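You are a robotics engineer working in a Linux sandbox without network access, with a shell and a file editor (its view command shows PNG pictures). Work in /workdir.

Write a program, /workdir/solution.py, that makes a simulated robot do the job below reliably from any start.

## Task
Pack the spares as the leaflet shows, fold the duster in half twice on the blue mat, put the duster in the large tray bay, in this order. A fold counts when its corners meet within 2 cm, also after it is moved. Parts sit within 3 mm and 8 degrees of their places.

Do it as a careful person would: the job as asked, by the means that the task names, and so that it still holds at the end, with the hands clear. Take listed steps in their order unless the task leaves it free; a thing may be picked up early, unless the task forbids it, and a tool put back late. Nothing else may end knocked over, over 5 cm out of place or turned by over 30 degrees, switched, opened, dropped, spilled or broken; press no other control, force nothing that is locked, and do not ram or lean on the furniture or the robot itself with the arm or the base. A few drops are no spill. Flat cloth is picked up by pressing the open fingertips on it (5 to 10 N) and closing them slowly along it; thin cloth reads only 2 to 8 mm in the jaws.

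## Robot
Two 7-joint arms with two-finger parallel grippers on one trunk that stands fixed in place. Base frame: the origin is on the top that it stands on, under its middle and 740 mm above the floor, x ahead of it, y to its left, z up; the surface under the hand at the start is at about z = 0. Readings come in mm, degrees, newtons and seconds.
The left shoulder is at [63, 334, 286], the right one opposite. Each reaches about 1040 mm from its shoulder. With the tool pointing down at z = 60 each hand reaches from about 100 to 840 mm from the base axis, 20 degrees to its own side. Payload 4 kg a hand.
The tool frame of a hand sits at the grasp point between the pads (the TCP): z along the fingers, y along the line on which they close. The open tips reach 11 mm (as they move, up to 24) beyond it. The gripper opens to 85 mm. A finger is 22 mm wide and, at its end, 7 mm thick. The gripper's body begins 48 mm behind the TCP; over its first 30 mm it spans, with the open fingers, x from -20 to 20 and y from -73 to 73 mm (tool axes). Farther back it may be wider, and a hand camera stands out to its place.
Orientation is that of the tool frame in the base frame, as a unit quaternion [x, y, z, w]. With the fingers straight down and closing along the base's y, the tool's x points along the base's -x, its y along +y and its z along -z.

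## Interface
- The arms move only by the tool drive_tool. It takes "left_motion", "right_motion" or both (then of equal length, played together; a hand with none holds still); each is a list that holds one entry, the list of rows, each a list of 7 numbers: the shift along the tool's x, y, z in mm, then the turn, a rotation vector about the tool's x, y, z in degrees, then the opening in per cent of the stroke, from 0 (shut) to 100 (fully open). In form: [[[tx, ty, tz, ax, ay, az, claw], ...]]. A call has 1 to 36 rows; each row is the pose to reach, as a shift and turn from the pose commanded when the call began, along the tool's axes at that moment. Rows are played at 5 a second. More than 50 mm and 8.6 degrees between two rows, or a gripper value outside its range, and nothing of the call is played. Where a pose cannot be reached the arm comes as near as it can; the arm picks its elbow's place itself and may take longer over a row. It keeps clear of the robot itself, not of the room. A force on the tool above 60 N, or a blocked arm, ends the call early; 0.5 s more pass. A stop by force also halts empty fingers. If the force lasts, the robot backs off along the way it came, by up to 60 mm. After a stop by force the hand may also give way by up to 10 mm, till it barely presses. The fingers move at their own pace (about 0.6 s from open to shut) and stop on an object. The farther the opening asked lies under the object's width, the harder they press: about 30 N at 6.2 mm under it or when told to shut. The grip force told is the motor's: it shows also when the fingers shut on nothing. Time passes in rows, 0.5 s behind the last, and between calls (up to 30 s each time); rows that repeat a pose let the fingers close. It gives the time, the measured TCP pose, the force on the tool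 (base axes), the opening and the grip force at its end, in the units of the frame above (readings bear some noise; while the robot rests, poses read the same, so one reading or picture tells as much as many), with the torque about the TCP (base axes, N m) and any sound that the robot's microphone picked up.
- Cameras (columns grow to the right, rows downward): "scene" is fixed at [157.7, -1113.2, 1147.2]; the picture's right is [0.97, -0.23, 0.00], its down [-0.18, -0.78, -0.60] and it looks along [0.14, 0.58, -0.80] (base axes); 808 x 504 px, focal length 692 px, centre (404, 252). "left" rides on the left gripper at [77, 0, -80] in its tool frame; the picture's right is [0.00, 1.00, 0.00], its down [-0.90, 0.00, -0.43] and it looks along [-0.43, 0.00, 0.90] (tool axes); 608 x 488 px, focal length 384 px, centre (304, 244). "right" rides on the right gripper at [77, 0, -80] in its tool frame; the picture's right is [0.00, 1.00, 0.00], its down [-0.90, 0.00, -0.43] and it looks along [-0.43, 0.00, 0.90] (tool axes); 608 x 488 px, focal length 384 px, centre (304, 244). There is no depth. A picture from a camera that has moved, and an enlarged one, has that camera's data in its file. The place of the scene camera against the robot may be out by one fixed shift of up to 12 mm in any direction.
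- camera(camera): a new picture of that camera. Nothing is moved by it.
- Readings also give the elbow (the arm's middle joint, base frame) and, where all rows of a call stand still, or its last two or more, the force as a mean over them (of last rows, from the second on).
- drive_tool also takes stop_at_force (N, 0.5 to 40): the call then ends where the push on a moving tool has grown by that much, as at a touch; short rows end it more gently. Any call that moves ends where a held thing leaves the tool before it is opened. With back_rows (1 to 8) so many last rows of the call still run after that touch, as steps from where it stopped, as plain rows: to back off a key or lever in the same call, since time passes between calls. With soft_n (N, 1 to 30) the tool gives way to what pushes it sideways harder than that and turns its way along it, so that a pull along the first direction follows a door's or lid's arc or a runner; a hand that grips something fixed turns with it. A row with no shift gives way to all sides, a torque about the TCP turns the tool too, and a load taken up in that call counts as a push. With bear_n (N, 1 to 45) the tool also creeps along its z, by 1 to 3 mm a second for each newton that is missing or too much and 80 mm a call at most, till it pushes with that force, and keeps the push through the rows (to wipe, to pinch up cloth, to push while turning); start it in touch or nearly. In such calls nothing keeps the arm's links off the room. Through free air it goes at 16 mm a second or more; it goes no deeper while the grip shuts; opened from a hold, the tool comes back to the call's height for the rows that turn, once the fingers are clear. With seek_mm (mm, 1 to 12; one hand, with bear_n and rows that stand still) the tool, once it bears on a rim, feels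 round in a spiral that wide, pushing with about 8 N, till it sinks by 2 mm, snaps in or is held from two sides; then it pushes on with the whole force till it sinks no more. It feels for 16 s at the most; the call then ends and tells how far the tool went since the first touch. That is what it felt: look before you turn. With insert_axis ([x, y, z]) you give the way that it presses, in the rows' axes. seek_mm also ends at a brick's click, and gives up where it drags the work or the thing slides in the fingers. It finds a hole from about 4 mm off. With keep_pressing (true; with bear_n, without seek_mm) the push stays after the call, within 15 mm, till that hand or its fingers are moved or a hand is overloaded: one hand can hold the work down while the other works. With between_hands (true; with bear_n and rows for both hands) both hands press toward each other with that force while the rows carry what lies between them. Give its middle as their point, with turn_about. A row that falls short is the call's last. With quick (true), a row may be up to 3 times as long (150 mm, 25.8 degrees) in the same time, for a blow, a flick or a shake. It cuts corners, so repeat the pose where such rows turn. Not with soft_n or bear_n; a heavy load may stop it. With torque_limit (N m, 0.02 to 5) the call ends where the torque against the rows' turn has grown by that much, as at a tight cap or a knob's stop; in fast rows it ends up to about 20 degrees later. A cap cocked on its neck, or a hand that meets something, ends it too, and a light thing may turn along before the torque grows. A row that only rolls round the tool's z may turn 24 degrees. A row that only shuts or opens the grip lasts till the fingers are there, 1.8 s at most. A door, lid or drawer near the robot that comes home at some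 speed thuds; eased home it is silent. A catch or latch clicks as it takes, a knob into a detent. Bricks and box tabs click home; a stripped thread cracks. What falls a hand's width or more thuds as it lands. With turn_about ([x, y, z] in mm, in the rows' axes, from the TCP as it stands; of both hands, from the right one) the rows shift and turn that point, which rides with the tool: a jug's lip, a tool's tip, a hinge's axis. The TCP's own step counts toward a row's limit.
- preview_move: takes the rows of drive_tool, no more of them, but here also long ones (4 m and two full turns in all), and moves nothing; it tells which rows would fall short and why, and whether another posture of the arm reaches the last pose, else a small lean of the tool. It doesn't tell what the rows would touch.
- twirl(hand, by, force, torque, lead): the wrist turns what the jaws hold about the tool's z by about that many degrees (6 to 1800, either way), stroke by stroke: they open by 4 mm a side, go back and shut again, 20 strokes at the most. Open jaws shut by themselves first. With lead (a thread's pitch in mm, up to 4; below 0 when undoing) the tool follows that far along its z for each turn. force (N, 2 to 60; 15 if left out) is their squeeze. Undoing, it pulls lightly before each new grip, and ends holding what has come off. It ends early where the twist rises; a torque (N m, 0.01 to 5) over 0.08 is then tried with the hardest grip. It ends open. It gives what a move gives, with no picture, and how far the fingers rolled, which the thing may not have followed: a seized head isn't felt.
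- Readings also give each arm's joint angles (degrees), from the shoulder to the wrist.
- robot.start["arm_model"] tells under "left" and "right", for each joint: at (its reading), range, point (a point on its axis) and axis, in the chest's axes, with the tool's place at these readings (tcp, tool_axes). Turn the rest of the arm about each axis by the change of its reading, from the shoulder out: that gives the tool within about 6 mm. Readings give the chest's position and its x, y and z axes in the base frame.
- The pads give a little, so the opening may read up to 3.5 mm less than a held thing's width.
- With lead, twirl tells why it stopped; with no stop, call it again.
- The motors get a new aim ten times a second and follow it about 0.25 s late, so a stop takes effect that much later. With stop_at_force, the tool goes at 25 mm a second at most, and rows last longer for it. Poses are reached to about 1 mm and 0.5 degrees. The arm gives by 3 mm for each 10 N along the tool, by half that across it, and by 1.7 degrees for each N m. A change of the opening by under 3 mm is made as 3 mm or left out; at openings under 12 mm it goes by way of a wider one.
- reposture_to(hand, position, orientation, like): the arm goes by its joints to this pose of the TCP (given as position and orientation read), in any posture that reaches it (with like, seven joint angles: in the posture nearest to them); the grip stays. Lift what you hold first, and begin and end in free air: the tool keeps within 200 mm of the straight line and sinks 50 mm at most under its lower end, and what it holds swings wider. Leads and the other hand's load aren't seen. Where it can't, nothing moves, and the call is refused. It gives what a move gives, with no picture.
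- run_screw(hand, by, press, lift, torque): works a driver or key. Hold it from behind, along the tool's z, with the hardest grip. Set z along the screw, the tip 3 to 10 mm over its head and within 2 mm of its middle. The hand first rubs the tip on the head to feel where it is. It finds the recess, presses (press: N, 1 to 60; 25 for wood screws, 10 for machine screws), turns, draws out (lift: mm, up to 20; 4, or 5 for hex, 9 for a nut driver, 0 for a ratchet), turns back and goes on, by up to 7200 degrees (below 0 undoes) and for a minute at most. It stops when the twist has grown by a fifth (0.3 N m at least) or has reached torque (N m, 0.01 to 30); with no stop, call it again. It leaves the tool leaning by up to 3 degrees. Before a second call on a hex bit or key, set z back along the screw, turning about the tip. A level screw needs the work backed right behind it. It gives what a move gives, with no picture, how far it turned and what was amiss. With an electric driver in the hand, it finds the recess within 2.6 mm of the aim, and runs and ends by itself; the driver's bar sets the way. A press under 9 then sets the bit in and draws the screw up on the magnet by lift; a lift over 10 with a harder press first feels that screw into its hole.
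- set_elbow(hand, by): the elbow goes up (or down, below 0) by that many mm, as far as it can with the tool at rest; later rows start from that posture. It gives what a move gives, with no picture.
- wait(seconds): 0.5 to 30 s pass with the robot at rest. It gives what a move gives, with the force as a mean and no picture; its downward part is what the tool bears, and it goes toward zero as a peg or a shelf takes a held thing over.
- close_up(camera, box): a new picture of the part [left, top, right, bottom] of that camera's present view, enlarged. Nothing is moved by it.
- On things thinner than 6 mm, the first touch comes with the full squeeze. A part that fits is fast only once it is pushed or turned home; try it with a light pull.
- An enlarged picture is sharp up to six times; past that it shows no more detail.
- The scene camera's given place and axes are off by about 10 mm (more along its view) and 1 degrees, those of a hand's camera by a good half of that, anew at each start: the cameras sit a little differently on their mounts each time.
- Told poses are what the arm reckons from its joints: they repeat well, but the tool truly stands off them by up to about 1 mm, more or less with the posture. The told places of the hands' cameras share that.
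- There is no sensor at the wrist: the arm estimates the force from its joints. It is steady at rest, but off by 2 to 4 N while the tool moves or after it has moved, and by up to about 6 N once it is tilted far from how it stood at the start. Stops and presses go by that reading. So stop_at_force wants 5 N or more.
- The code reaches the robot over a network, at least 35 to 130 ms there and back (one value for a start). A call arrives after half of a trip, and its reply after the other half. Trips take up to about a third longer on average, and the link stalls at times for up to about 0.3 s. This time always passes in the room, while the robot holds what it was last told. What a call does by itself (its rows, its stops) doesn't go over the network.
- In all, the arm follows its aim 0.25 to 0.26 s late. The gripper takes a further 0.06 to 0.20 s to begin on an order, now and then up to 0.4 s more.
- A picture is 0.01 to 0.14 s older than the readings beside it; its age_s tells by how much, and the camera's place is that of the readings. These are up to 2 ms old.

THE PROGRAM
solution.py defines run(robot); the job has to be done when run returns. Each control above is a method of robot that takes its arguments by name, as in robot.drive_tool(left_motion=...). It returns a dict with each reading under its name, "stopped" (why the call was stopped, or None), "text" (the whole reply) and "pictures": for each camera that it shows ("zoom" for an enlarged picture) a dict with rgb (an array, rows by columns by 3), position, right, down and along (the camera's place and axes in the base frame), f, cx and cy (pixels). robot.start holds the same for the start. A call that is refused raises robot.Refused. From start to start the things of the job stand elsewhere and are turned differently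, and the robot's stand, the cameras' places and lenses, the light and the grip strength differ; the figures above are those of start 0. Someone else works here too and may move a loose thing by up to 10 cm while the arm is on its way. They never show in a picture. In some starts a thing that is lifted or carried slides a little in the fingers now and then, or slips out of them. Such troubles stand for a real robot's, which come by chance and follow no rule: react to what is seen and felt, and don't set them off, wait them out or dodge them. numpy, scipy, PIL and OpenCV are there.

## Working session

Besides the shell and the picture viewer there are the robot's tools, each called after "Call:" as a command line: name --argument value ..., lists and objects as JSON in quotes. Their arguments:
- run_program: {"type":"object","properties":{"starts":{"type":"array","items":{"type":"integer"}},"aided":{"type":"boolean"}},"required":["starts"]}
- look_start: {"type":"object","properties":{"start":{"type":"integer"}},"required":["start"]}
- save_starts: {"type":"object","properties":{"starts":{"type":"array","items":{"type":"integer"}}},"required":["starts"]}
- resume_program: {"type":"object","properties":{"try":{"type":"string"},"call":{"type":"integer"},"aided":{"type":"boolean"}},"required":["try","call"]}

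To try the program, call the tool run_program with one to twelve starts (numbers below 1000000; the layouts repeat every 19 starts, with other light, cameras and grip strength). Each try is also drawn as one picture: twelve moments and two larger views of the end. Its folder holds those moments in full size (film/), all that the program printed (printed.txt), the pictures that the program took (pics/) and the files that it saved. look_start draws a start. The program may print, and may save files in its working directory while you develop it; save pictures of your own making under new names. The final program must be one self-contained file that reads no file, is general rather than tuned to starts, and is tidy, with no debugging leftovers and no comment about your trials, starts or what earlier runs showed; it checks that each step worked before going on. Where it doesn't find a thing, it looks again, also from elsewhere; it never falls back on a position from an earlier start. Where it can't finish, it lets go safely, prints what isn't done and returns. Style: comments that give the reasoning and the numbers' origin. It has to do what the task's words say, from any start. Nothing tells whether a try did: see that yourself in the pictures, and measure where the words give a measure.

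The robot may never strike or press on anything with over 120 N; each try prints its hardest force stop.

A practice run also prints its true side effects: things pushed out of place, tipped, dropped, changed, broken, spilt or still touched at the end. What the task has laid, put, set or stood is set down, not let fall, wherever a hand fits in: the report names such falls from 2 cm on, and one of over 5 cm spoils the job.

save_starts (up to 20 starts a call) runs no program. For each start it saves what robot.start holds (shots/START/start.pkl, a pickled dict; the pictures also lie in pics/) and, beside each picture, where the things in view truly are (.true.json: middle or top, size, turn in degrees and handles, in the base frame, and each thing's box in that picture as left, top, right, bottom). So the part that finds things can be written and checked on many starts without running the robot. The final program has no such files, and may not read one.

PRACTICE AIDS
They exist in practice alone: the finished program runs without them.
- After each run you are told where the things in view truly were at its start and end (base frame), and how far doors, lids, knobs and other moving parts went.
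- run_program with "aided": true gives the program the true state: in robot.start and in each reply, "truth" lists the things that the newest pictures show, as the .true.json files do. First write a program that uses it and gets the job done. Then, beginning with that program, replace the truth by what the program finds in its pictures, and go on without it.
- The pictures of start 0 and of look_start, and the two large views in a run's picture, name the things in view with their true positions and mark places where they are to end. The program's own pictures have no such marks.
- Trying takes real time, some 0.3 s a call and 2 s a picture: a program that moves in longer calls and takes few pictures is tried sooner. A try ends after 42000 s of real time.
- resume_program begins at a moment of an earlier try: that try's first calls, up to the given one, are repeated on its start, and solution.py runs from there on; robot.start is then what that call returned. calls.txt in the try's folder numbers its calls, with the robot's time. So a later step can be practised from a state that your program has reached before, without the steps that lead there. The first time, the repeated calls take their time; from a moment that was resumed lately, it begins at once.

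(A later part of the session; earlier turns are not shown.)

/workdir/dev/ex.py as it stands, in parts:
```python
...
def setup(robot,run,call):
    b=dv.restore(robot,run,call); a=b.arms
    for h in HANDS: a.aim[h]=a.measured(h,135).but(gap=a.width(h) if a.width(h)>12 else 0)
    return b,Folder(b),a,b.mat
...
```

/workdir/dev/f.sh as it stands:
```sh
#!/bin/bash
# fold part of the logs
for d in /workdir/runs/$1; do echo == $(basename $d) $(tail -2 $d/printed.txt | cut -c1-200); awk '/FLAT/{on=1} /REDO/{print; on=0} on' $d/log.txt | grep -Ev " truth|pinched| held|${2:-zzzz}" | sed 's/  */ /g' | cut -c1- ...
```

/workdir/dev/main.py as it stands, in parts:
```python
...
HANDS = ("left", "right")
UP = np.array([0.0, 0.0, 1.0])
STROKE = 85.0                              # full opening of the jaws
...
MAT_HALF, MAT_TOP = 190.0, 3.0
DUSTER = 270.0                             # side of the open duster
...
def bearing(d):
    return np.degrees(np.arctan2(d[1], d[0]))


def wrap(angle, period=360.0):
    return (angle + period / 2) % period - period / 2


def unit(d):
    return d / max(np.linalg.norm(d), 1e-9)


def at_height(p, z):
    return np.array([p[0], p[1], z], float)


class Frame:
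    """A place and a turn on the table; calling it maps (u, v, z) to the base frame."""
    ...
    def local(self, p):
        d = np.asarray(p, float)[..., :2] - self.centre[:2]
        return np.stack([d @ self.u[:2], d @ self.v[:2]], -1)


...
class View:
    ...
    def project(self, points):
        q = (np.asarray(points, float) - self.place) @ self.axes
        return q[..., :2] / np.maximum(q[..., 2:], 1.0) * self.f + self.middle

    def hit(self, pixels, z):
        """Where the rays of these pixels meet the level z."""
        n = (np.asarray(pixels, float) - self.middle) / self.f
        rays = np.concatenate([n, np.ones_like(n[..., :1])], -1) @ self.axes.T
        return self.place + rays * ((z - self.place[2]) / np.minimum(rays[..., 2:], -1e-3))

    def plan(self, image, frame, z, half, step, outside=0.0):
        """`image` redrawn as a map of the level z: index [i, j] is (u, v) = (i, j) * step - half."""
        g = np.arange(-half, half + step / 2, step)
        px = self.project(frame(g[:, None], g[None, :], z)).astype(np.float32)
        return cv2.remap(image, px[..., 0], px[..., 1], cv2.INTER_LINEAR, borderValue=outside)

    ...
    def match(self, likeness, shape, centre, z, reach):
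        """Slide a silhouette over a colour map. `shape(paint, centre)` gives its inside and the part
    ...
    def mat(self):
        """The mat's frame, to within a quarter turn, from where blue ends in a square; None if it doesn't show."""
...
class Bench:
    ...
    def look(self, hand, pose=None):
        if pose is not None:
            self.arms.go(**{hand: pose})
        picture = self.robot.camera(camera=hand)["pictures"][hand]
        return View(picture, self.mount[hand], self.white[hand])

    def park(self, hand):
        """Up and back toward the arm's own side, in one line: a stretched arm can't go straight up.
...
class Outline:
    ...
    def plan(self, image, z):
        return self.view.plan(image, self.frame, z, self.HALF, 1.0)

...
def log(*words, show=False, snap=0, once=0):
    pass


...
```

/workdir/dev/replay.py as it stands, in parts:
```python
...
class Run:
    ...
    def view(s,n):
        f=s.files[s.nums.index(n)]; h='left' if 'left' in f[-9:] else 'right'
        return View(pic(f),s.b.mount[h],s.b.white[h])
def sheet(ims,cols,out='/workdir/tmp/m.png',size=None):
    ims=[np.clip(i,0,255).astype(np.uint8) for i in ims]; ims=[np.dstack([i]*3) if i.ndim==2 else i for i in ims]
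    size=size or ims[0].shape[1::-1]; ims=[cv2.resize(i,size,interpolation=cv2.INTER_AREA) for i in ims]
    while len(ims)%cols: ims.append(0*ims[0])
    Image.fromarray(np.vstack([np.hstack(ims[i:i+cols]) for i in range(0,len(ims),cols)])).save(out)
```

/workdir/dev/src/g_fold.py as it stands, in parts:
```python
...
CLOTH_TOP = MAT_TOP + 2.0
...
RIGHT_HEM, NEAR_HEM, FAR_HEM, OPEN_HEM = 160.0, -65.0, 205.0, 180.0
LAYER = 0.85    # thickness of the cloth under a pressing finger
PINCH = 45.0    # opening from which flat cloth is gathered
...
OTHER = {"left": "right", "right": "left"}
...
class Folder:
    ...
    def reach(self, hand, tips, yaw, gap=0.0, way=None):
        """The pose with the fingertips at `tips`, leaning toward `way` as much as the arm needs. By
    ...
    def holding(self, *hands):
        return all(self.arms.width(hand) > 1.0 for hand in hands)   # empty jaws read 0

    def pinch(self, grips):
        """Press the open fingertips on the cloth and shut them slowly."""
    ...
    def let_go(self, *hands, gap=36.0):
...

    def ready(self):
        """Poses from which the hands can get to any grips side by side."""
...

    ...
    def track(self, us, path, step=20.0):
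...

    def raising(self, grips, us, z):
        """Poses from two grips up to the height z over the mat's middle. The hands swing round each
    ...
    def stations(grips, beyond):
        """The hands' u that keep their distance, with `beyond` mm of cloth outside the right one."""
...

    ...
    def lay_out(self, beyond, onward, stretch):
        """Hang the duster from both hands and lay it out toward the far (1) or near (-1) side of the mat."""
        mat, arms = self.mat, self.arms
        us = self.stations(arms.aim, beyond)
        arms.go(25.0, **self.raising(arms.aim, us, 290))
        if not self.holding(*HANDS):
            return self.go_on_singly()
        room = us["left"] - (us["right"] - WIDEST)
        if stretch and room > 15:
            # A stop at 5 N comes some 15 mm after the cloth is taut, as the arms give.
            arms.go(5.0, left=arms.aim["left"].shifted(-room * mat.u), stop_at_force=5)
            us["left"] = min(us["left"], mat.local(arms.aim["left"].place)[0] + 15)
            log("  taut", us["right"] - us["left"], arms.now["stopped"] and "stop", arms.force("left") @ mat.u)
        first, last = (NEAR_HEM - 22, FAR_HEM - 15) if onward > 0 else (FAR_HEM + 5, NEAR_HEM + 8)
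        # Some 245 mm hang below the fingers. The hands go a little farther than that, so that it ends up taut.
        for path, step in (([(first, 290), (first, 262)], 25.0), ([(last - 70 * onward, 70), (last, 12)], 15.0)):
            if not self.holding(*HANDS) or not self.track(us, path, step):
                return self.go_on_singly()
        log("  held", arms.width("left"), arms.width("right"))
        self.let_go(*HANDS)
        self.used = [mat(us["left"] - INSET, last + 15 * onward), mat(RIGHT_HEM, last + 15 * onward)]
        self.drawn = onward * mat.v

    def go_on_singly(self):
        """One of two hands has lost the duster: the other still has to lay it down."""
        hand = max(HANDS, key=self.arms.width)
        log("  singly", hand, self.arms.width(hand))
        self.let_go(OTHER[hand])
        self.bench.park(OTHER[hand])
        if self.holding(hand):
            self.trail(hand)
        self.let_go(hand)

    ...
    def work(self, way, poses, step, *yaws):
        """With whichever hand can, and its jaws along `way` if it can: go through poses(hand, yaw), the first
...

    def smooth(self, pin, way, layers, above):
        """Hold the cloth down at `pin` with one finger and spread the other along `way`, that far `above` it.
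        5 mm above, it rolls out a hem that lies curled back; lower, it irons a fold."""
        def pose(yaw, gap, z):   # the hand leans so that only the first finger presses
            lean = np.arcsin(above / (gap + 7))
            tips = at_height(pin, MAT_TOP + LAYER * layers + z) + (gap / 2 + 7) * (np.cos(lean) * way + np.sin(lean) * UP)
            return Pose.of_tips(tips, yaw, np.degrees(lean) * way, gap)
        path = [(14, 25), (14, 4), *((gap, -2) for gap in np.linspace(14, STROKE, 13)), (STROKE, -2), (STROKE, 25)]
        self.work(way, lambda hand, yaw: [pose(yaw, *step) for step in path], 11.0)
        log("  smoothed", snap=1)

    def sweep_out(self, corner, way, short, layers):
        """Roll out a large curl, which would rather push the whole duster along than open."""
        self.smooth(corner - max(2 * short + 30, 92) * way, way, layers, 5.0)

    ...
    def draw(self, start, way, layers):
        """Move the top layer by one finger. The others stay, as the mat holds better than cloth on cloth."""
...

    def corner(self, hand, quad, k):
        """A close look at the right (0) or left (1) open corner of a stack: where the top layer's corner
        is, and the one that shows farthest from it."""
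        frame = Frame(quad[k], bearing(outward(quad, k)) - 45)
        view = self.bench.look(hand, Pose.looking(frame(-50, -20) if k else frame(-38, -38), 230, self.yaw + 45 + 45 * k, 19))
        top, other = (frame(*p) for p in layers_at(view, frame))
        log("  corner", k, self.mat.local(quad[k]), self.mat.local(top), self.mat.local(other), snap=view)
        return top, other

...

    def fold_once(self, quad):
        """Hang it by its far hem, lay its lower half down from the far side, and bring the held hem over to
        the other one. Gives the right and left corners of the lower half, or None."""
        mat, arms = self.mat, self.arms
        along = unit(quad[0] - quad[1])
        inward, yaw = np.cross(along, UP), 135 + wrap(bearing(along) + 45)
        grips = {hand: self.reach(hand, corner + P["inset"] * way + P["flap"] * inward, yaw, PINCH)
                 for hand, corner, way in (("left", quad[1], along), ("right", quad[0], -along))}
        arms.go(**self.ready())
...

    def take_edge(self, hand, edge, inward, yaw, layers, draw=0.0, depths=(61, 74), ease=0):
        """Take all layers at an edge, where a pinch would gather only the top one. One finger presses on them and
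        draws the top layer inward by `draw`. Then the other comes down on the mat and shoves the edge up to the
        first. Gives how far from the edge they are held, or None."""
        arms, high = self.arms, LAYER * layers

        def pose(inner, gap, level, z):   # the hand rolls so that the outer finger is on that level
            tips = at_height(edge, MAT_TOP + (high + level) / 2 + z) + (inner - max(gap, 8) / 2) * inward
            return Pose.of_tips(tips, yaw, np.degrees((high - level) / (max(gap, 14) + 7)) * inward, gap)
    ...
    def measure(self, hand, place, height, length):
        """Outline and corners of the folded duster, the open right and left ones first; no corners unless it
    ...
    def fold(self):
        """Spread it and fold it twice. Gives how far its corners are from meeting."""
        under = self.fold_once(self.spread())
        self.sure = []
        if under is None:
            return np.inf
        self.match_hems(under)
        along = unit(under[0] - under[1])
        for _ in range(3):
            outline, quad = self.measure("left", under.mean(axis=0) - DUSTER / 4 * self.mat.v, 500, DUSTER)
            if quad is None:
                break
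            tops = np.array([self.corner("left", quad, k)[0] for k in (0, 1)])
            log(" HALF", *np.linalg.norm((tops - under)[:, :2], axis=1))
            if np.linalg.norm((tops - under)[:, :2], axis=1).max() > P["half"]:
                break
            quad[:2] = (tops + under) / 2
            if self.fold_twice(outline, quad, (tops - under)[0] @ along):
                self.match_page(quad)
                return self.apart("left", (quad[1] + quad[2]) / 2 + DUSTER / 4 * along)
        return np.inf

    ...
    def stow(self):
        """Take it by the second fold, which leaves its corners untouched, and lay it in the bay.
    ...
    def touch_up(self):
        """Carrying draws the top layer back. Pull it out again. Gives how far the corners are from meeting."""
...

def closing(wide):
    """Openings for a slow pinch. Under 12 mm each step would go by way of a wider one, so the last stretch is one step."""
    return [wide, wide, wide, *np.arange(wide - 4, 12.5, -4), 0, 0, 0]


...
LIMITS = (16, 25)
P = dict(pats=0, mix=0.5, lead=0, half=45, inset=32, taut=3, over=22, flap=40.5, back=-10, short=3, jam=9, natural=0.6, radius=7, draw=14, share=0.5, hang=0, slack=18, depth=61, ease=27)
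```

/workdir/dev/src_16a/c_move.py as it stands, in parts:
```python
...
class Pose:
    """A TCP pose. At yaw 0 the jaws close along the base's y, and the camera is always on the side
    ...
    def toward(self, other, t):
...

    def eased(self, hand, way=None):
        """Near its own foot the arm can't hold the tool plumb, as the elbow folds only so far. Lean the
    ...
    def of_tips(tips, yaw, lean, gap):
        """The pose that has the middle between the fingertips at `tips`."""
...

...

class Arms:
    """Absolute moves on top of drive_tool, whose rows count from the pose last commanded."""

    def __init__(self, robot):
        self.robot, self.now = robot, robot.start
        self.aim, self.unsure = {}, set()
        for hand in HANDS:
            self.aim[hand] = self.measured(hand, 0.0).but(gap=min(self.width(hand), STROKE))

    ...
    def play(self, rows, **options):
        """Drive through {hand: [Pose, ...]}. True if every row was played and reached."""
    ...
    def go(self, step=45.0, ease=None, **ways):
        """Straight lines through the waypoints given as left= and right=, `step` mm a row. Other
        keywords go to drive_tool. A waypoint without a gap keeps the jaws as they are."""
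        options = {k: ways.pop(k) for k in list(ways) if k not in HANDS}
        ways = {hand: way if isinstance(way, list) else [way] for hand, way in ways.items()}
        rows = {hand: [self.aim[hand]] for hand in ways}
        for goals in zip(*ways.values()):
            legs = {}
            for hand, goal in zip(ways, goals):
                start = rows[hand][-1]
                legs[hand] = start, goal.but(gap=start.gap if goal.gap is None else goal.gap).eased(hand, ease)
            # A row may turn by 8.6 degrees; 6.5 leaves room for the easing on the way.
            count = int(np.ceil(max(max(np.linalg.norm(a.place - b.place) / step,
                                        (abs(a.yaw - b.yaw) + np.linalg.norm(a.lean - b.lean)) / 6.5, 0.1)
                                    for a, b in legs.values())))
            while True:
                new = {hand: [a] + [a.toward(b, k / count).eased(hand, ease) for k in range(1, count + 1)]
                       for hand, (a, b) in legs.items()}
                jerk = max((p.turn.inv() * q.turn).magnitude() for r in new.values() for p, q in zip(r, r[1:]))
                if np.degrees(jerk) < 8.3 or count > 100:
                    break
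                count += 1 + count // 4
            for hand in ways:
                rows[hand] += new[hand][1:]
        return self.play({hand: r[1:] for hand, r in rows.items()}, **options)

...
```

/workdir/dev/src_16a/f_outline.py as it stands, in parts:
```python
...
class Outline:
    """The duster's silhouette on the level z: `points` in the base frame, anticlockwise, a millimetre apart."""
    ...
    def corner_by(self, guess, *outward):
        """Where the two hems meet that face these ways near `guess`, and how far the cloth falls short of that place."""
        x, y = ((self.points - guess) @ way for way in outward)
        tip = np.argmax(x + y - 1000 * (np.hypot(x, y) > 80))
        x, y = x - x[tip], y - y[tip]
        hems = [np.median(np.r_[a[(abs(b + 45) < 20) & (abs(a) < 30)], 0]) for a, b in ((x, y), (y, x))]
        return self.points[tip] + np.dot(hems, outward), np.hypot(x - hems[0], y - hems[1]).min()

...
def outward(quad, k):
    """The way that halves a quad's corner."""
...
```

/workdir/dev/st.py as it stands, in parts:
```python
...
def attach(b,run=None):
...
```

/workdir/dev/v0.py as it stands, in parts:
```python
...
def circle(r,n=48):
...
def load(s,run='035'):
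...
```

```bash
cd /workdir
cat > dev/cset.py <<'E'
"""all close corner pictures of aided runs with their truth -> tmp/cset.pkl"""
import sys; sys.path.insert(0,'/workdir/dev')
from replay import *
out=[]
for g in sys.argv[1:]:
  for d in sorted(glob.glob('/workdir/runs/'+g)):
    R=Run(os.path.basename(d)); mat=R.b.mat; last=None
    for l in open(R.dir+'/log.txt'):
        m=re.match(r'\[(\d+)\]\s+corner (\d) \[\s*(\S+)\s+([-\d.]+)\s*\]',l)
        if not m: continue
        C=np.array([[float(x) for x in q] for q in re.findall(r'(-?\d+),(-?\d+),(-?\d+)',l)])
        if len(C)!=4 or int(m[1]) not in R.nums: continue
        k=int(m[2]); key=(k,C[[0,1] if k==0 else [2,3]].round(-0).tolist())
        if any(o['run']==d and o['k']==k and abs(o['C']-C)[[0,1] if k==0 and np.ptp(C[:,0])>150 else [2,3] if np.ptp(C[:,0])>150 else [0,1,2,3]].max()<3 for o in out): continue
        out.append(dict(run=d,call=int(m[1]),k=k,at=(float(m[3]),float(m[4])),C=C))
pickle.dump(out,open('/workdir/tmp/cset.pkl','wb')); print(len(out))
E
python3 dev/cset.py '186_*'
cat > tmp/v2.py <<'E'
import sys; sys.path.insert(0,'dev')
from replay import *
S=pickle.load(open('tmp/cset.pkl','rb')); ims=[]; Rs={}
for o in S:
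    R=Rs.setdefault(o['run'],None) or Run(os.path.basename(o['run'])); Rs[o['run']]=R; mat=R.b.mat
    v=R.view(o['call']); F=Frame(mat(*o['at']),mat.yaw+90*o['k'])
    im=np.ascontiguousarray(v.plan(v.rgb,F,12,70,.5)[:180,:180].astype(np.uint8))
    for c,col in zip(o['C'],((0,255,0),(0,255,255),(0,255,255),(0,255,0))):
        p=v.hit(v.project(mat(*c)),12); a,b=(F.local(p)+70)/.5; cv2.circle(im,(int(b),int(a)),3,col,1)
    cv2.putText(im,f"{o['run'][-2:]}:{o['call']} {o['k']}",(3,12),0,.4,(255,255,255)); ims.append(im)
sheet(ims,8)
E
python3 tmp/v2.py
```

```text
48
```

View /workdir/tmp/m.png

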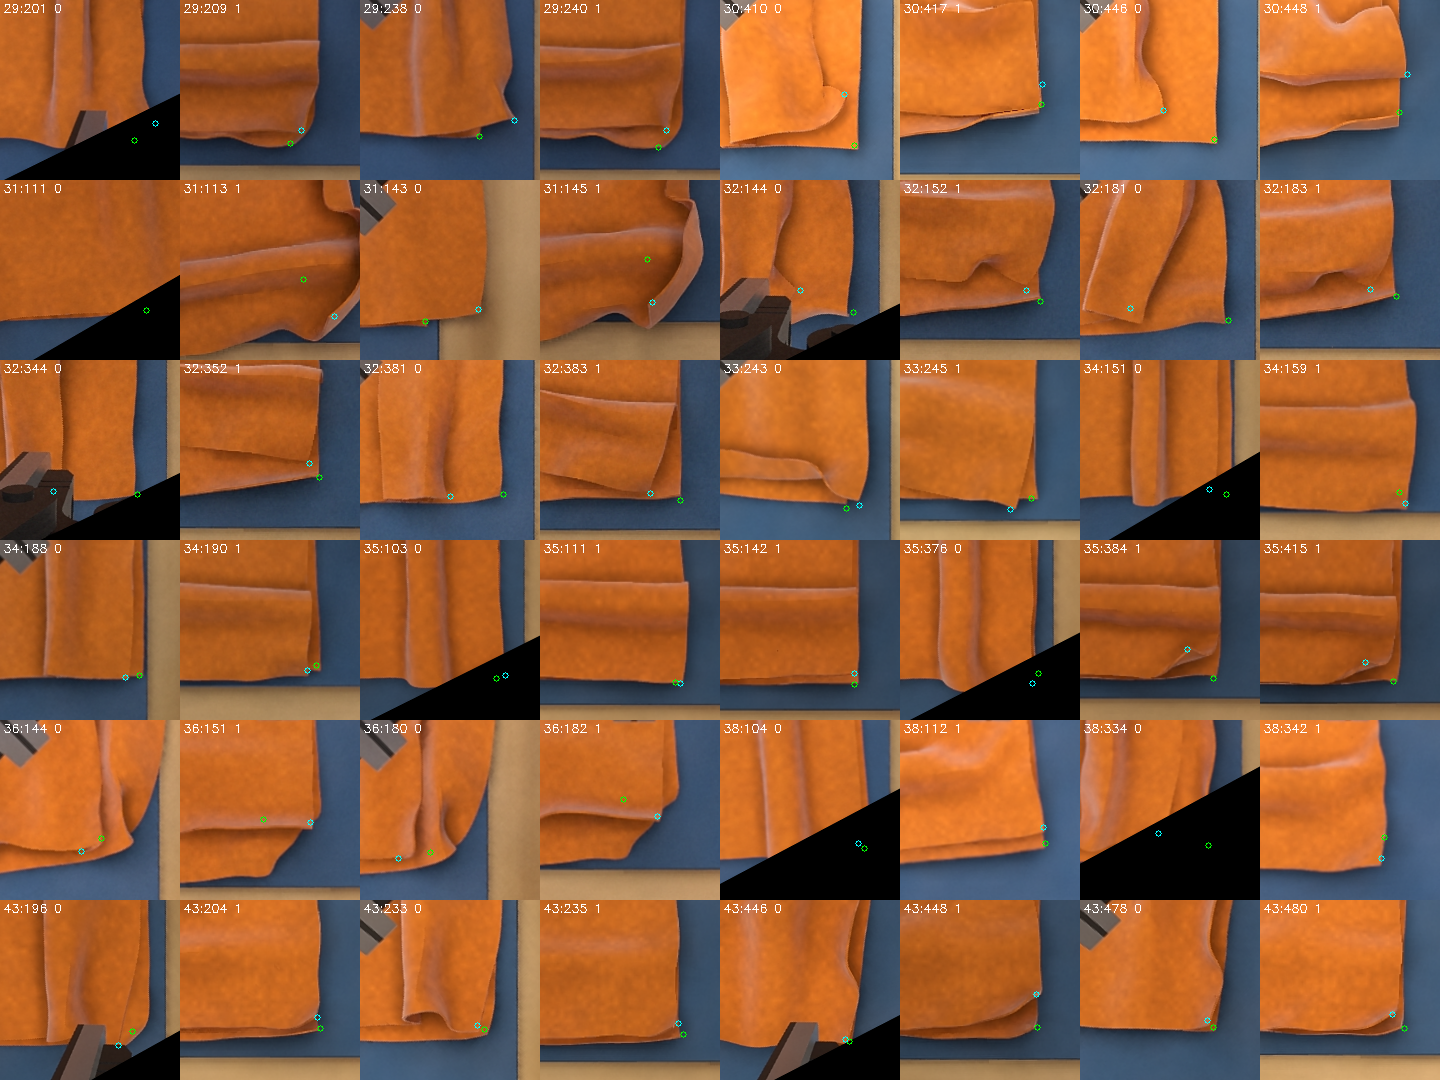

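```bash
cd /workdir && cat > tmp/v3.py <<'E'
import sys; sys.path.insert(0,'dev')
from replay import *
ims=[]
for d in sorted(glob.glob('runs/'+sys.argv[1])):
    R=Run(os.path.basename(d)); mat=R.b.mat
    for l in open(R.dir+'/log.txt'):
        C=np.array([[float(x) for x in m] for m in re.findall(r'(-?\d+),(-?\d+),(-?\d+)',l)]); n=int(l[1:l.index(']')]) if l[0]=='[' else 0
        if 'FLAT' in l: flat=(n,C)
        if ' lower ' in l:
            for call,c,mirror in ((flat[0],flat[1][3],1),(n,C[3],0),(n-1,C[0],0),(flat[0],flat[1][0],1)):
                v=R.view(call); s=np.sign(c[0]); F=Frame(mat(c[0]-s*12,c[1]+(12 if mirror else -12)),mat.yaw-90)
                im=np.ascontiguousarray(v.plan(v.rgb,F,5,45,.75).astype(np.uint8))
                for z,col in ((c[2],(0,255,0)),(5,(255,255,255))):
                    p=v.hit(v.project(mat(c[0],c[1],z)),5); a,b=(F.local(p)+45)/.75; cv2.circle(im,(int(b),int(a)),2,col,1)
                if mirror: im=np.ascontiguousarray(im[::-1])
                cv2.putText(im,f'{d[-2:]}:{call} z{c[2]:.0f}',(3,115),0,.35,(255,255,255)); ims.append(im)
sheet(ims,12)
E
python3 tmp/v3.py '186_*'
```

```text
(no output)
```

View /workdir/tmp/m.png

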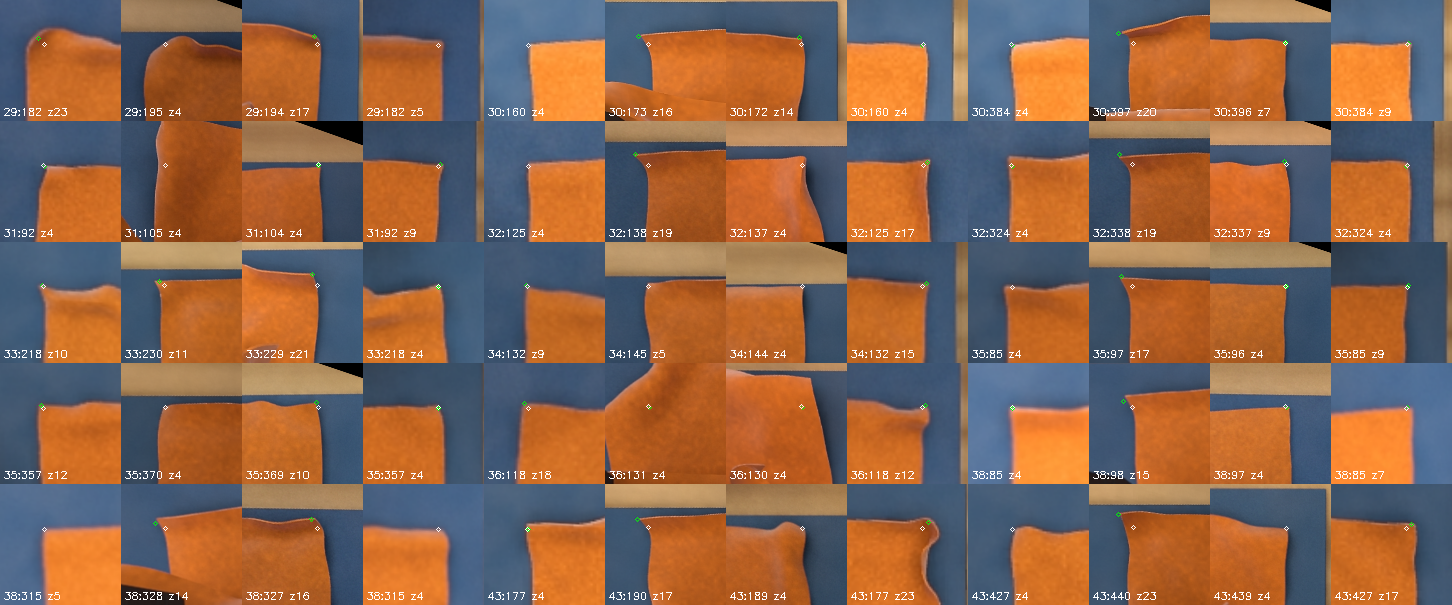

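```bash
cd /workdir && for d in runs/186_*; do awk -v d=$d '/FLAT/{on=1} on&&/pinched/{p=$0} on&&/ lower /{n=substr($1,2,length($1)-2)+1; cmd="awk \x27$1=="n"||$1=="n+1"{printf \"L %s,%s,%s R %s,%s,%s ; \",$2,$3,$4,$14,$15,$16}\x27 " d "/joints.txt"; cmd | getline r; close(cmd); print substr(d,15), p, r, $(NF-3), $(NF-2); on=0}' $d/log.txt; done | sed 's/  */ /g'
```

```text
29 [190] pinched ('l', 28, 2.0) ('r', 28, 3.6) L 146,-27,30 R 288,-183,30 ; L 158,-14,27 R 302,-170,28 ; 134,97,53 -121,88,53
30 [168] pinched ('l', 29, 2.0) ('r', 30, 7.2) L 147,-30,30 R 290,-167,32 ; L 159,-18,27 R 301,-157,27 ; 144,68,52 -123,90,79
30 [392] pinched ('l', 29, 2.0) ('r', 29, 2.4) L 137,-27,30 R 284,-175,31 ; L 149,-15,28 R 297,-163,27 ; 144,75,51 -125,80,56
31 [100] pinched ('l', 29, 2.3) ('r', 29, 2.1) L 145,-20,32 R 297,-170,30 ; L 157,-8,28 R 309,-158,27 ; 140,95,56 -99,107,73
32 [133] pinched ('l', 28, 2.9) ('r', 28, 1.9) L 137,-15,30 R 289,-163,36 ; L 137,-14,30 R 285,-165,30 ; 150,77,55 -122,78,53
32 [333] pinched ('l', 28, 1.9) ('r', 28, 1.9) L 136,-19,30 R 289,-169,36 ; L 136,-20,30 R 286,-171,30 ; 143,84,50 -122,78,49
33 [225] pinched ('l', 28, 2.1) ('r', 29, 4.5) L 137,-22,30 R 280,-169,32 ; L 151,-7,27 R 292,-158,27 ; 147,100,71 -111,91,51
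34 [140] pinched ('l', 28, 2.0) ('r', 29, 2.4) L 136,-4,30 R 287,-157,31 ; L 149,9,27 R 299,-146,27 ; 143,81,52 -129,81,52
35 [92] pinched ('l', 29, 4.1) ('r', 28, 3.1) L 138,-19,30 R 288,-170,30 ; L 151,-7,27 R 300,-158,27 ; 148,87,50 -120,96,58
35 [365] pinched ('l', 29, 3.7) ('r', 28, 4.1) L 148,-22,31 R 295,-171,30 ; L 161,-10,27 R 309,-158,27 ; 154,88,55 -106,90,57
36 [126] pinched ('l', 28, 4.4) ('r', 29, 8.4) L 178,-59,29 R 322,-196,34 ; L 189,-45,26 R 332,-187,26 ; 135,99,68 -107,92,75
38 [93] pinched ('l', 29, 5.1) ('r', 29, 1.9) L 165,-57,31 R 320,-202,30 ; L 176,-42,27 R 333,-189,27 ; 149,75,49 -125,87,72
38 [323] pinched ('l', 28, 1.9) ('r', 29, 1.9) L 152,-46,30 R 310,-186,31 ; L 165,-33,27 R 323,-174,28 ; 144,85,52 -118,105,74
43 [185] pinched ('l', 29, 7.9) ('r', 28, 4.0) L 176,-51,30 R 322,-202,30 ; L 188,-37,26 R 334,-189,27 ; 149,88,73 -104,98,63
43 [435] pinched ('l', 28, 5.0) ('r', 28, 2.5) L 189,-66,30 R 321,-222,29 ; L 202,-52,27 R 335,-209,27 ; 138,96,56 -111,98,68
```

```bash
cd /workdir && python3 - <<'E'
import re
def sub(f,a,b):
    p='dev/src/'+f; s=open(p).read(); assert s.count(a)==1,(f,a,s.count(a)); open(p,'w').write(s.replace(a,b))
def between(f,a,b,new):
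    p='dev/src/'+f; s=open(p).read(); i=s.index(a); j=s.index(b,i); open(p,'w').write(s[:i]+new+s[j:])
between('c_move.py','            # A row may turn by 8.6 degrees; 6.5 leaves','        return self.play({hand: r[1:]','''            count = row_count(legs.values(), step, 6.5)
            for k in range(1, count + 1):
                # A row may turn by 8.6 degrees. Where the easing sets in suddenly, one has to be split.
                row = {hand: (rows[hand][-1], a.toward(b, k / count).eased(hand, ease)) for hand, (a, b) in legs.items()}
                parts = row_count(row.values(), 49.0, 8.2)
                for hand, (a, b) in row.items():
                    rows[hand] += [a.toward(b, j / parts) for j in range(1, parts + 1)]
''')
sub('c_move.py','class Arms:','''def row_count(legs, step, turn):
    """How many rows of that length and turn the longest of these pairs of poses needs."""
    return max(int(np.ceil(max(np.linalg.norm(a.place - b.place) / step, (abs(a.yaw - b.yaw) + np.linalg.norm(a.lean - b.lean)) / turn, 1)))
               for a, b in legs)


class Arms:''')
between('g_fold.py','    def smooth(self','    def sweep_out','''    def smooth(self, pin, way, layers, above):
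        """Hold the cloth down at `pin` with one finger and spread the other along `way`, that far `above` it.
        5 mm above, it rolls out a hem that lies curled back; lower, it irons a fold."""
        path = [(14, 25), (14, 4), *((gap, -2) for gap in np.linspace(14, STROKE, 13)), (STROKE, -2), (STROKE, 25)]
        self.work(way, lambda hand, yaw: [astride(at_height(pin, MAT_TOP + LAYER * layers + z), way, yaw, gap, above) for gap, z in path], 11.0)
        log("  smoothed", snap=1)

''')
sub('g_fold.py','def closing(wide):','''def astride(pin, way, yaw, gap, above):
    """The pose with the outside of one fingertip at `pin`, and the other finger along `way`, that far `above` it."""
    lean = np.arcsin(above / (gap + 7))
    return Pose.of_tips(pin + (gap / 2 + 7) * (np.cos(lean) * way + np.sin(lean) * UP), yaw, np.degrees(lean) * way, gap)


def closing(wide):''')
sub('g_fold.py','''        frame = Frame(quad[k], bearing(outward(quad, k)) - 45)
''','''        self.bench.park(OTHER[hand])
        frame = Frame(quad[k], bearing(outward(quad, k)) - 45)
''')
sub('g_fold.py','(NEAR_HEM - 22, FAR_HEM - 15)','(NEAR_HEM - 22, FAR_HEM - 22)')
sub('f_outline.py','1000 * (np.hypot(x, y) > 80))','1000 * ((np.hypot(x, y) > 80) | (y < -40)))')
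between('g_fold.py','    def fold_once','    def take_edge','''    def lay_double(self, hem):
        """Hang it by the far hem, given by its right and left end. Lay the lower half down from the far side,
        and bring the held hem over to the other one. Gives the ends of that, or None if they didn't lie open."""
        mat, arms = self.mat, self.arms
        along = unit(hem[0] - hem[1])
        inward, yaw = np.cross(along, UP), 135 + wrap(bearing(along) + 45)
        flap = 40.5 if mat.local(hem)[:, 1].max() < MAT_HALF + 16 else 54.0 if mat.local(hem)[:, 1].max() < MAT_HALF + 32 else 67.5
        sides = {"right": 1, "left": -1}
        grips = {hand: self.reach(hand, end - P["inset"] * side * along + flap * inward, yaw, PINCH) for end, (hand, side) in zip(hem, sides.items())}
        arms.go(**self.ready())
        if not self.pinch(grips):
            return self.let_go(*HANDS)
        us = self.stations(arms.aim, P["inset"] + 12)
        drop = DUSTER - flap - PINCH / 2   # what hangs below the fingertips
        arms.go(20.0, **self.raising(arms.aim, us, drop + 35))
        self.track(us, [(200, drop + 30)])
        self.track(us, [(197 - back * drop, z * drop) for back, z in ((0, 0.99), (0.23, 0.94), (0.54, 0.8), (0.855, 0.555), (1, 0.37))] + [(75, 77)], 12.0)
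        under = due = np.array([mat(us[hand] + P["inset"] * side, OPEN_HEM, CLOTH_TOP) for hand, side in sides.items()])
        outlines = [Outline(self.bench.look(hand), CLOTH_TOP) for hand in sides]
        if sound := self.holding(*HANDS) and all(outline.area for outline in outlines):
            seen, short = map(np.array, zip(*(outline.corner_by(place, side * mat.u, mat.v) for outline, place, side in zip(outlines, due, (1, -1)))))
            under = seen if abs(seen - due).max() < 35 else due
            sound = under is seen and short.max() < 13 and abs(np.linalg.norm(seen[0] - seen[1]) - DUSTER - 4) < 16
            log("  lower", *mat.local(seen), short, flap, sound, snap=1)
        shift = (mat.local(under)[:, 0].sum() - sum(us.values())) / 2

        def poses(path):   # by how far the outer finger is from its last place, its height, the gap, and the inner finger's lift
            return {hand: [astride(mat(us[hand] + shift + P["taut"] * side, v - flap - P["short"] + PINCH / 2 + 7 + ahead, MAT_TOP + 2 * LAYER + z),
                                   -mat.v, self.yaw, gap, above) for ahead, z, gap, above in path]
                    for (hand, side), (_, v) in zip(sides.items(), mat.local(under))}
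        # Going too far and back spreads the flap outward. The jaws open before they press, as held cloth sticks out of them stiffly.
        over = flap - 18.5 - PINCH
        arms.go(10.0, **poses([(-58, 51, 0, 0), (over + 2, 31, 0, 0), (over + 2, 17, 0, 0), (-38, 9, 0, 0), (-43, 8, 0, 0)]))
        # The outer finger draws the pinch open. Then it holds the flap, and the inner one sweeps the slack into the fold.
        arms.play(poses([(-31, z, 14, 0) for z in (8, 8, 3)] + [(gap - PINCH, -1, gap, 0) for gap in (14, 14, 22, 30, 38, PINCH, PINCH)]
                        + [(0, -2, gap, P["float"]) for gap in (PINCH, PINCH, 52, 59, 66, 73, 80, STROKE, STROKE)]))
        arms.go(15.0, **poses([(0, 30, STROKE, 0), (0, 110, STROKE, 0)]))
        log("  laid", snap=1)
        return under if sound else None

    def fold_once(self, quad):
        """Fold it in half until the corners meet, then crease the fold so that they stay there. Gives
        the right and left corners of the lower half, or None."""
        hem = quad[:2]
        for _ in range(3):
            under = self.lay_double(hem)
            outline, quad = self.measure("left", self.mat(10, 110), 500, DUSTER)
            if not outline.area:
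                break
            hem = outline.quad(self.mat.yaw)[:2]
            if under is not None and quad is not None and self.match_hems(np.array([*under, *quad[2:]])):
                return under
        return None

    def match_hems(self, quad):
        """Pull the upper half's corners onto the quad's, and crease the fold. False if they are too far off."""
        along = unit(quad[0] - quad[1])
        inward = np.cross(along, UP)
        for k in (0, 1):
            miss = self.corner("left", quad, k)[0] - quad[k]
            if np.linalg.norm(miss) > P["far"]:
                return False
            if miss @ inward > 7:
                self.draw(quad[k] + miss + 24 * inward + 24 * along * (2 * k - 1), (2 - miss @ inward) * inward, 2)
                log("  drawn", miss @ inward, snap=1)
        for t in (0.93, 0.12, 0.68, 0.4):
            self.smooth(t * quad[0] + (1 - t) * quad[1] + (DUSTER / 2 - 78) * inward, inward, 2, 1.5)
        return True

''')
sub('g_fold.py','''        self.match_hems(under)
''','')
sub('g_fold.py','P = dict(pats=0,','P = dict(far=32, float=4,')
E
cat >> dev/dv.py <<'E'
_can=main.Arms.can
def can(s,rows):
    pm=s.robot._r.preview_move; got=[]
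    class R:
        def preview_move(_,**k): CALLS[0]+=1; got.append(pm(**k)); return got[0]
    r0=s.robot; s.robot=R()
    try: ok=_can(s,rows)
    finally: s.robot=r0
    if not ok: t=got[0]['text']; log('  ?? cannot',t[t.index('fall short'):][:160].replace('\n',' '))
    return ok
main.Arms.can=can
E
cat > dev/ed.py <<'E'
def sub(f,a,b):
    p='/workdir/dev/src/'+f; s=open(p).read(); assert s.count(a)==1,(f,a,s.count(a)); open(p,'w').write(s.replace(a,b))
def between(f,a,b,new):
    p='/workdir/dev/src/'+f; s=open(p).read(); i=s.index(a); j=s.index(b,i); open(p,'w').write(s[:i]+new+s[j:])
E
bash dev/build.sh; cat > solution.py <<'E'
import sys; sys.path.insert(0,'/workdir/dev')
from st import *
def run(robot):
    b,F,a,mat=setup(robot,'175_start24',98); attach(b)
    F.fold(); F.stow() and F.touch_up()
E
```

```text
(no output)
```

Call:
resume_program --try "175_start24" --call 98 --aided true

```text
start 24: the program ran to its end; ended at 404 s after 75 calls; force stops 0; side effects: none; picture: runs/187_start24/film.png
truly, at the start (base frame, mm): spares tray middle [389.0, -438.0, 12.0], turned -45.0 degrees; red wire nozzle middle [598.0, -587.0, 23.0], turned -48.0 degrees; yellow wire nozzle middle [369.0, -655.0, 23.0], turned -57.0 degrees; green wire nozzle middle [518.0, -644.0, 23.0], turned -29.0 degrees; spare sensor middle [605.0, -453.0, 23.0], turned -54.0 degrees; oil dropper middle [685.0, -488.0, 37.0], turned -17.0 degrees; grease pot middle [466.0, -682.0, 16.0], turned -34.0 degrees; test wire spool middle [532.0, -559.0, 17.0], turned -41.0 degrees; fuse pack middle [566.0, -499.0, 16.0], turned -11.0 degrees; duster middle [184.0, -192.0, 23.0], its own corners [[86.0, -217.0, 16.0], [173.0, -241.0, 5.0], [193.0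, -240.0, 18.0], [220.0, -118.0, 4.0]], 24% lying open; blue mat top [159.0, -202.0, 3.0], turned -45.0 degrees; large tray bay top [344.0, -483.0, 4.0], turned -45.0 degrees; leaflet middle [588.0, -138.0, 133.0], turned -33.0 degrees
truly, at the end (base frame, mm): spares tray middle [389.0, -438.0, 12.0], turned -45.0 degrees; red wire nozzle middle [598.0, -587.0, 23.0], turned -48.0 degrees; yellow wire nozzle middle [369.0, -655.0, 23.0], turned -57.0 degrees; green wire nozzle middle [518.0, -644.0, 23.0], turned -29.0 degrees; spare sensor middle [605.0, -453.0, 23.0], turned -54.0 degrees; oil dropper middle [685.0, -488.0, 37.0], turned -17.0 degrees; grease pot middle [466.0, -682.0, 16.0], turned -34.0 degrees; test wire spool middle [532.0, -559.0, 17.0], turned -41.0 degrees; fuse pack middle [566.0, -499.0, 16.0], turned -11.0 degrees; duster middle [236.0, -136.0, 8.0], its own corners [[384.0, -184.0, 13.0], [320.0, -225.0, 15.0], [171.0, -6.0, 13.0], [188.0, 6.0, 4.0]], 48% lying open; blue mat top [159.0, -202.0, 3.0], turned -45.0 degrees; large tray bay top [344.0, -483.0, 4.0], turned -45.0 degrees; leaflet middle [595.0, -132.0, 133.0], turned -35.0 degrees
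```

```bash
cd /workdir; bash dev/f.sh '187_*' 'zzz' 170; cat > dev/halves.py <<'E'
"""plan views of the measure pictures with true corners: halves.py glob [cols] [regex]"""
import sys; sys.path.insert(0,'/workdir/dev')
from replay import *
ims=[]
for d in sorted(glob.glob('/workdir/runs/'+sys.argv[1])):
    R=Run(os.path.basename(d)); mat=R.b.mat; last=None
    off=0
    for l in open(R.dir+'/log.txt'):
        if ' measure ' in l:
            n=int(l[1:l.index(']')]); C=np.array([[float(x) for x in m] for m in re.findall(r'(-?\d+),(-?\d+),(-?\d+)',l)])
            if len(C)<4 or np.ptp(C[:,0])<150 or last is not None and abs(C-last).max()<6: continue
            last=C
            v=R.view(n); F=Frame(mat(10,115),mat.yaw-90); im=np.ascontiguousarray(v.plan(v.rgb,F,8,170,1)[77:266].astype(np.uint8))
            for c,col in zip(C,((0,255,0),(0,255,255),(0,255,255),(0,255,0))):
                p=v.hit(v.project(mat(*c)),8); a,b=(F.local(p)+170); cv2.circle(im,(int(b),int(a-77)),3,col,1)
            cv2.putText(im,f'{d[-2:]}:{n}',(3,12),0,.45,(255,255,255)); ims.append(im)
sheet(ims,4)
E
head -3 runs/187_start24/calls.txt; python3 dev/halves.py '187_*'
```

```text
== 187_start24
[100] FLAT 230 160,-83,4 162,192,5 -111,177,20 -106,-82,20 |384
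[113] lower [153.1 176.6] [-121.5 184.2] [0.8 4.3] 40.5 True 156,172,14 145,98,58 -123,98,64 -116,184,4 |292
[117] laid 156,174,4 151,182,10 -116,181,14 -116,185,4 |272
[120] measure [274.6 123.9 277.1 123.8] [2.6 2.7 1.4 0.4] 5.89 True 156,174,4 151,182,10 -116,181,14 -116,185,4 |272
[122] corner 0 [153.1 176.6] [152.9 156.3] [148.7 182.6] 156,174,4 151,182,10 -116,181,14 -116,185,4 |272
[127] drawn 20.25 156,174,5 146,203,5 -116,182,12 -116,185,4 |272
[129] corner 1 [-121.5 184.2] [-74.7 135. ] [-116. 186.1] 156,174,5 146,203,5 -116,182,12 -116,185,4 |272
[142] lower [ 91.6 144.8] [-107.4 159.2] [5.1 6.9] 40.5 False 173,126,8 143,94,37 -122,92,74 -97,165,4 |304
[146] laid 172,127,5 140,151,4 -123,159,8 -97,161,4 |297
[149] measure [265.4 120.9 287.2 138.8] [6.2 3.1 4.1 9.1] 14.4 True 172,127,5 140,151,4 -123,159,8 -97,161,4 |297
[162] lower [148.2 170.1] [-127.8 167.1] [1.9 3.5] 40.5 True 150,167,9 138,62,42 -117,94,76 -125,165,4 |285
[166] laid 148,169,13 132,95,15 -128,145,13 -125,165,4 |278
[169] measure [273.9 135.9 273. 132.7] [ 0.5 4.3 3. 10.2] 9.92 True 148,169,13 132,95,15 -128,145,13 -125,165,4 |278
[171] corner 0 [148.2 170.1] [114.3 122.3] [145.7 170.1] 148,169,13 132,95,15 -128,145,13 -125,165,4 |278
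[173] measure [194.6 133.1 191.5 140.1] [2.4 4.1 0.7 4.7] 3.58 False 148,169,13 132,95,15 -128,145,13 -125,165,4 |278
1 1.4 s drive_tool
2 6.1 s drive_tool
3 10.9 s drive_tool
```

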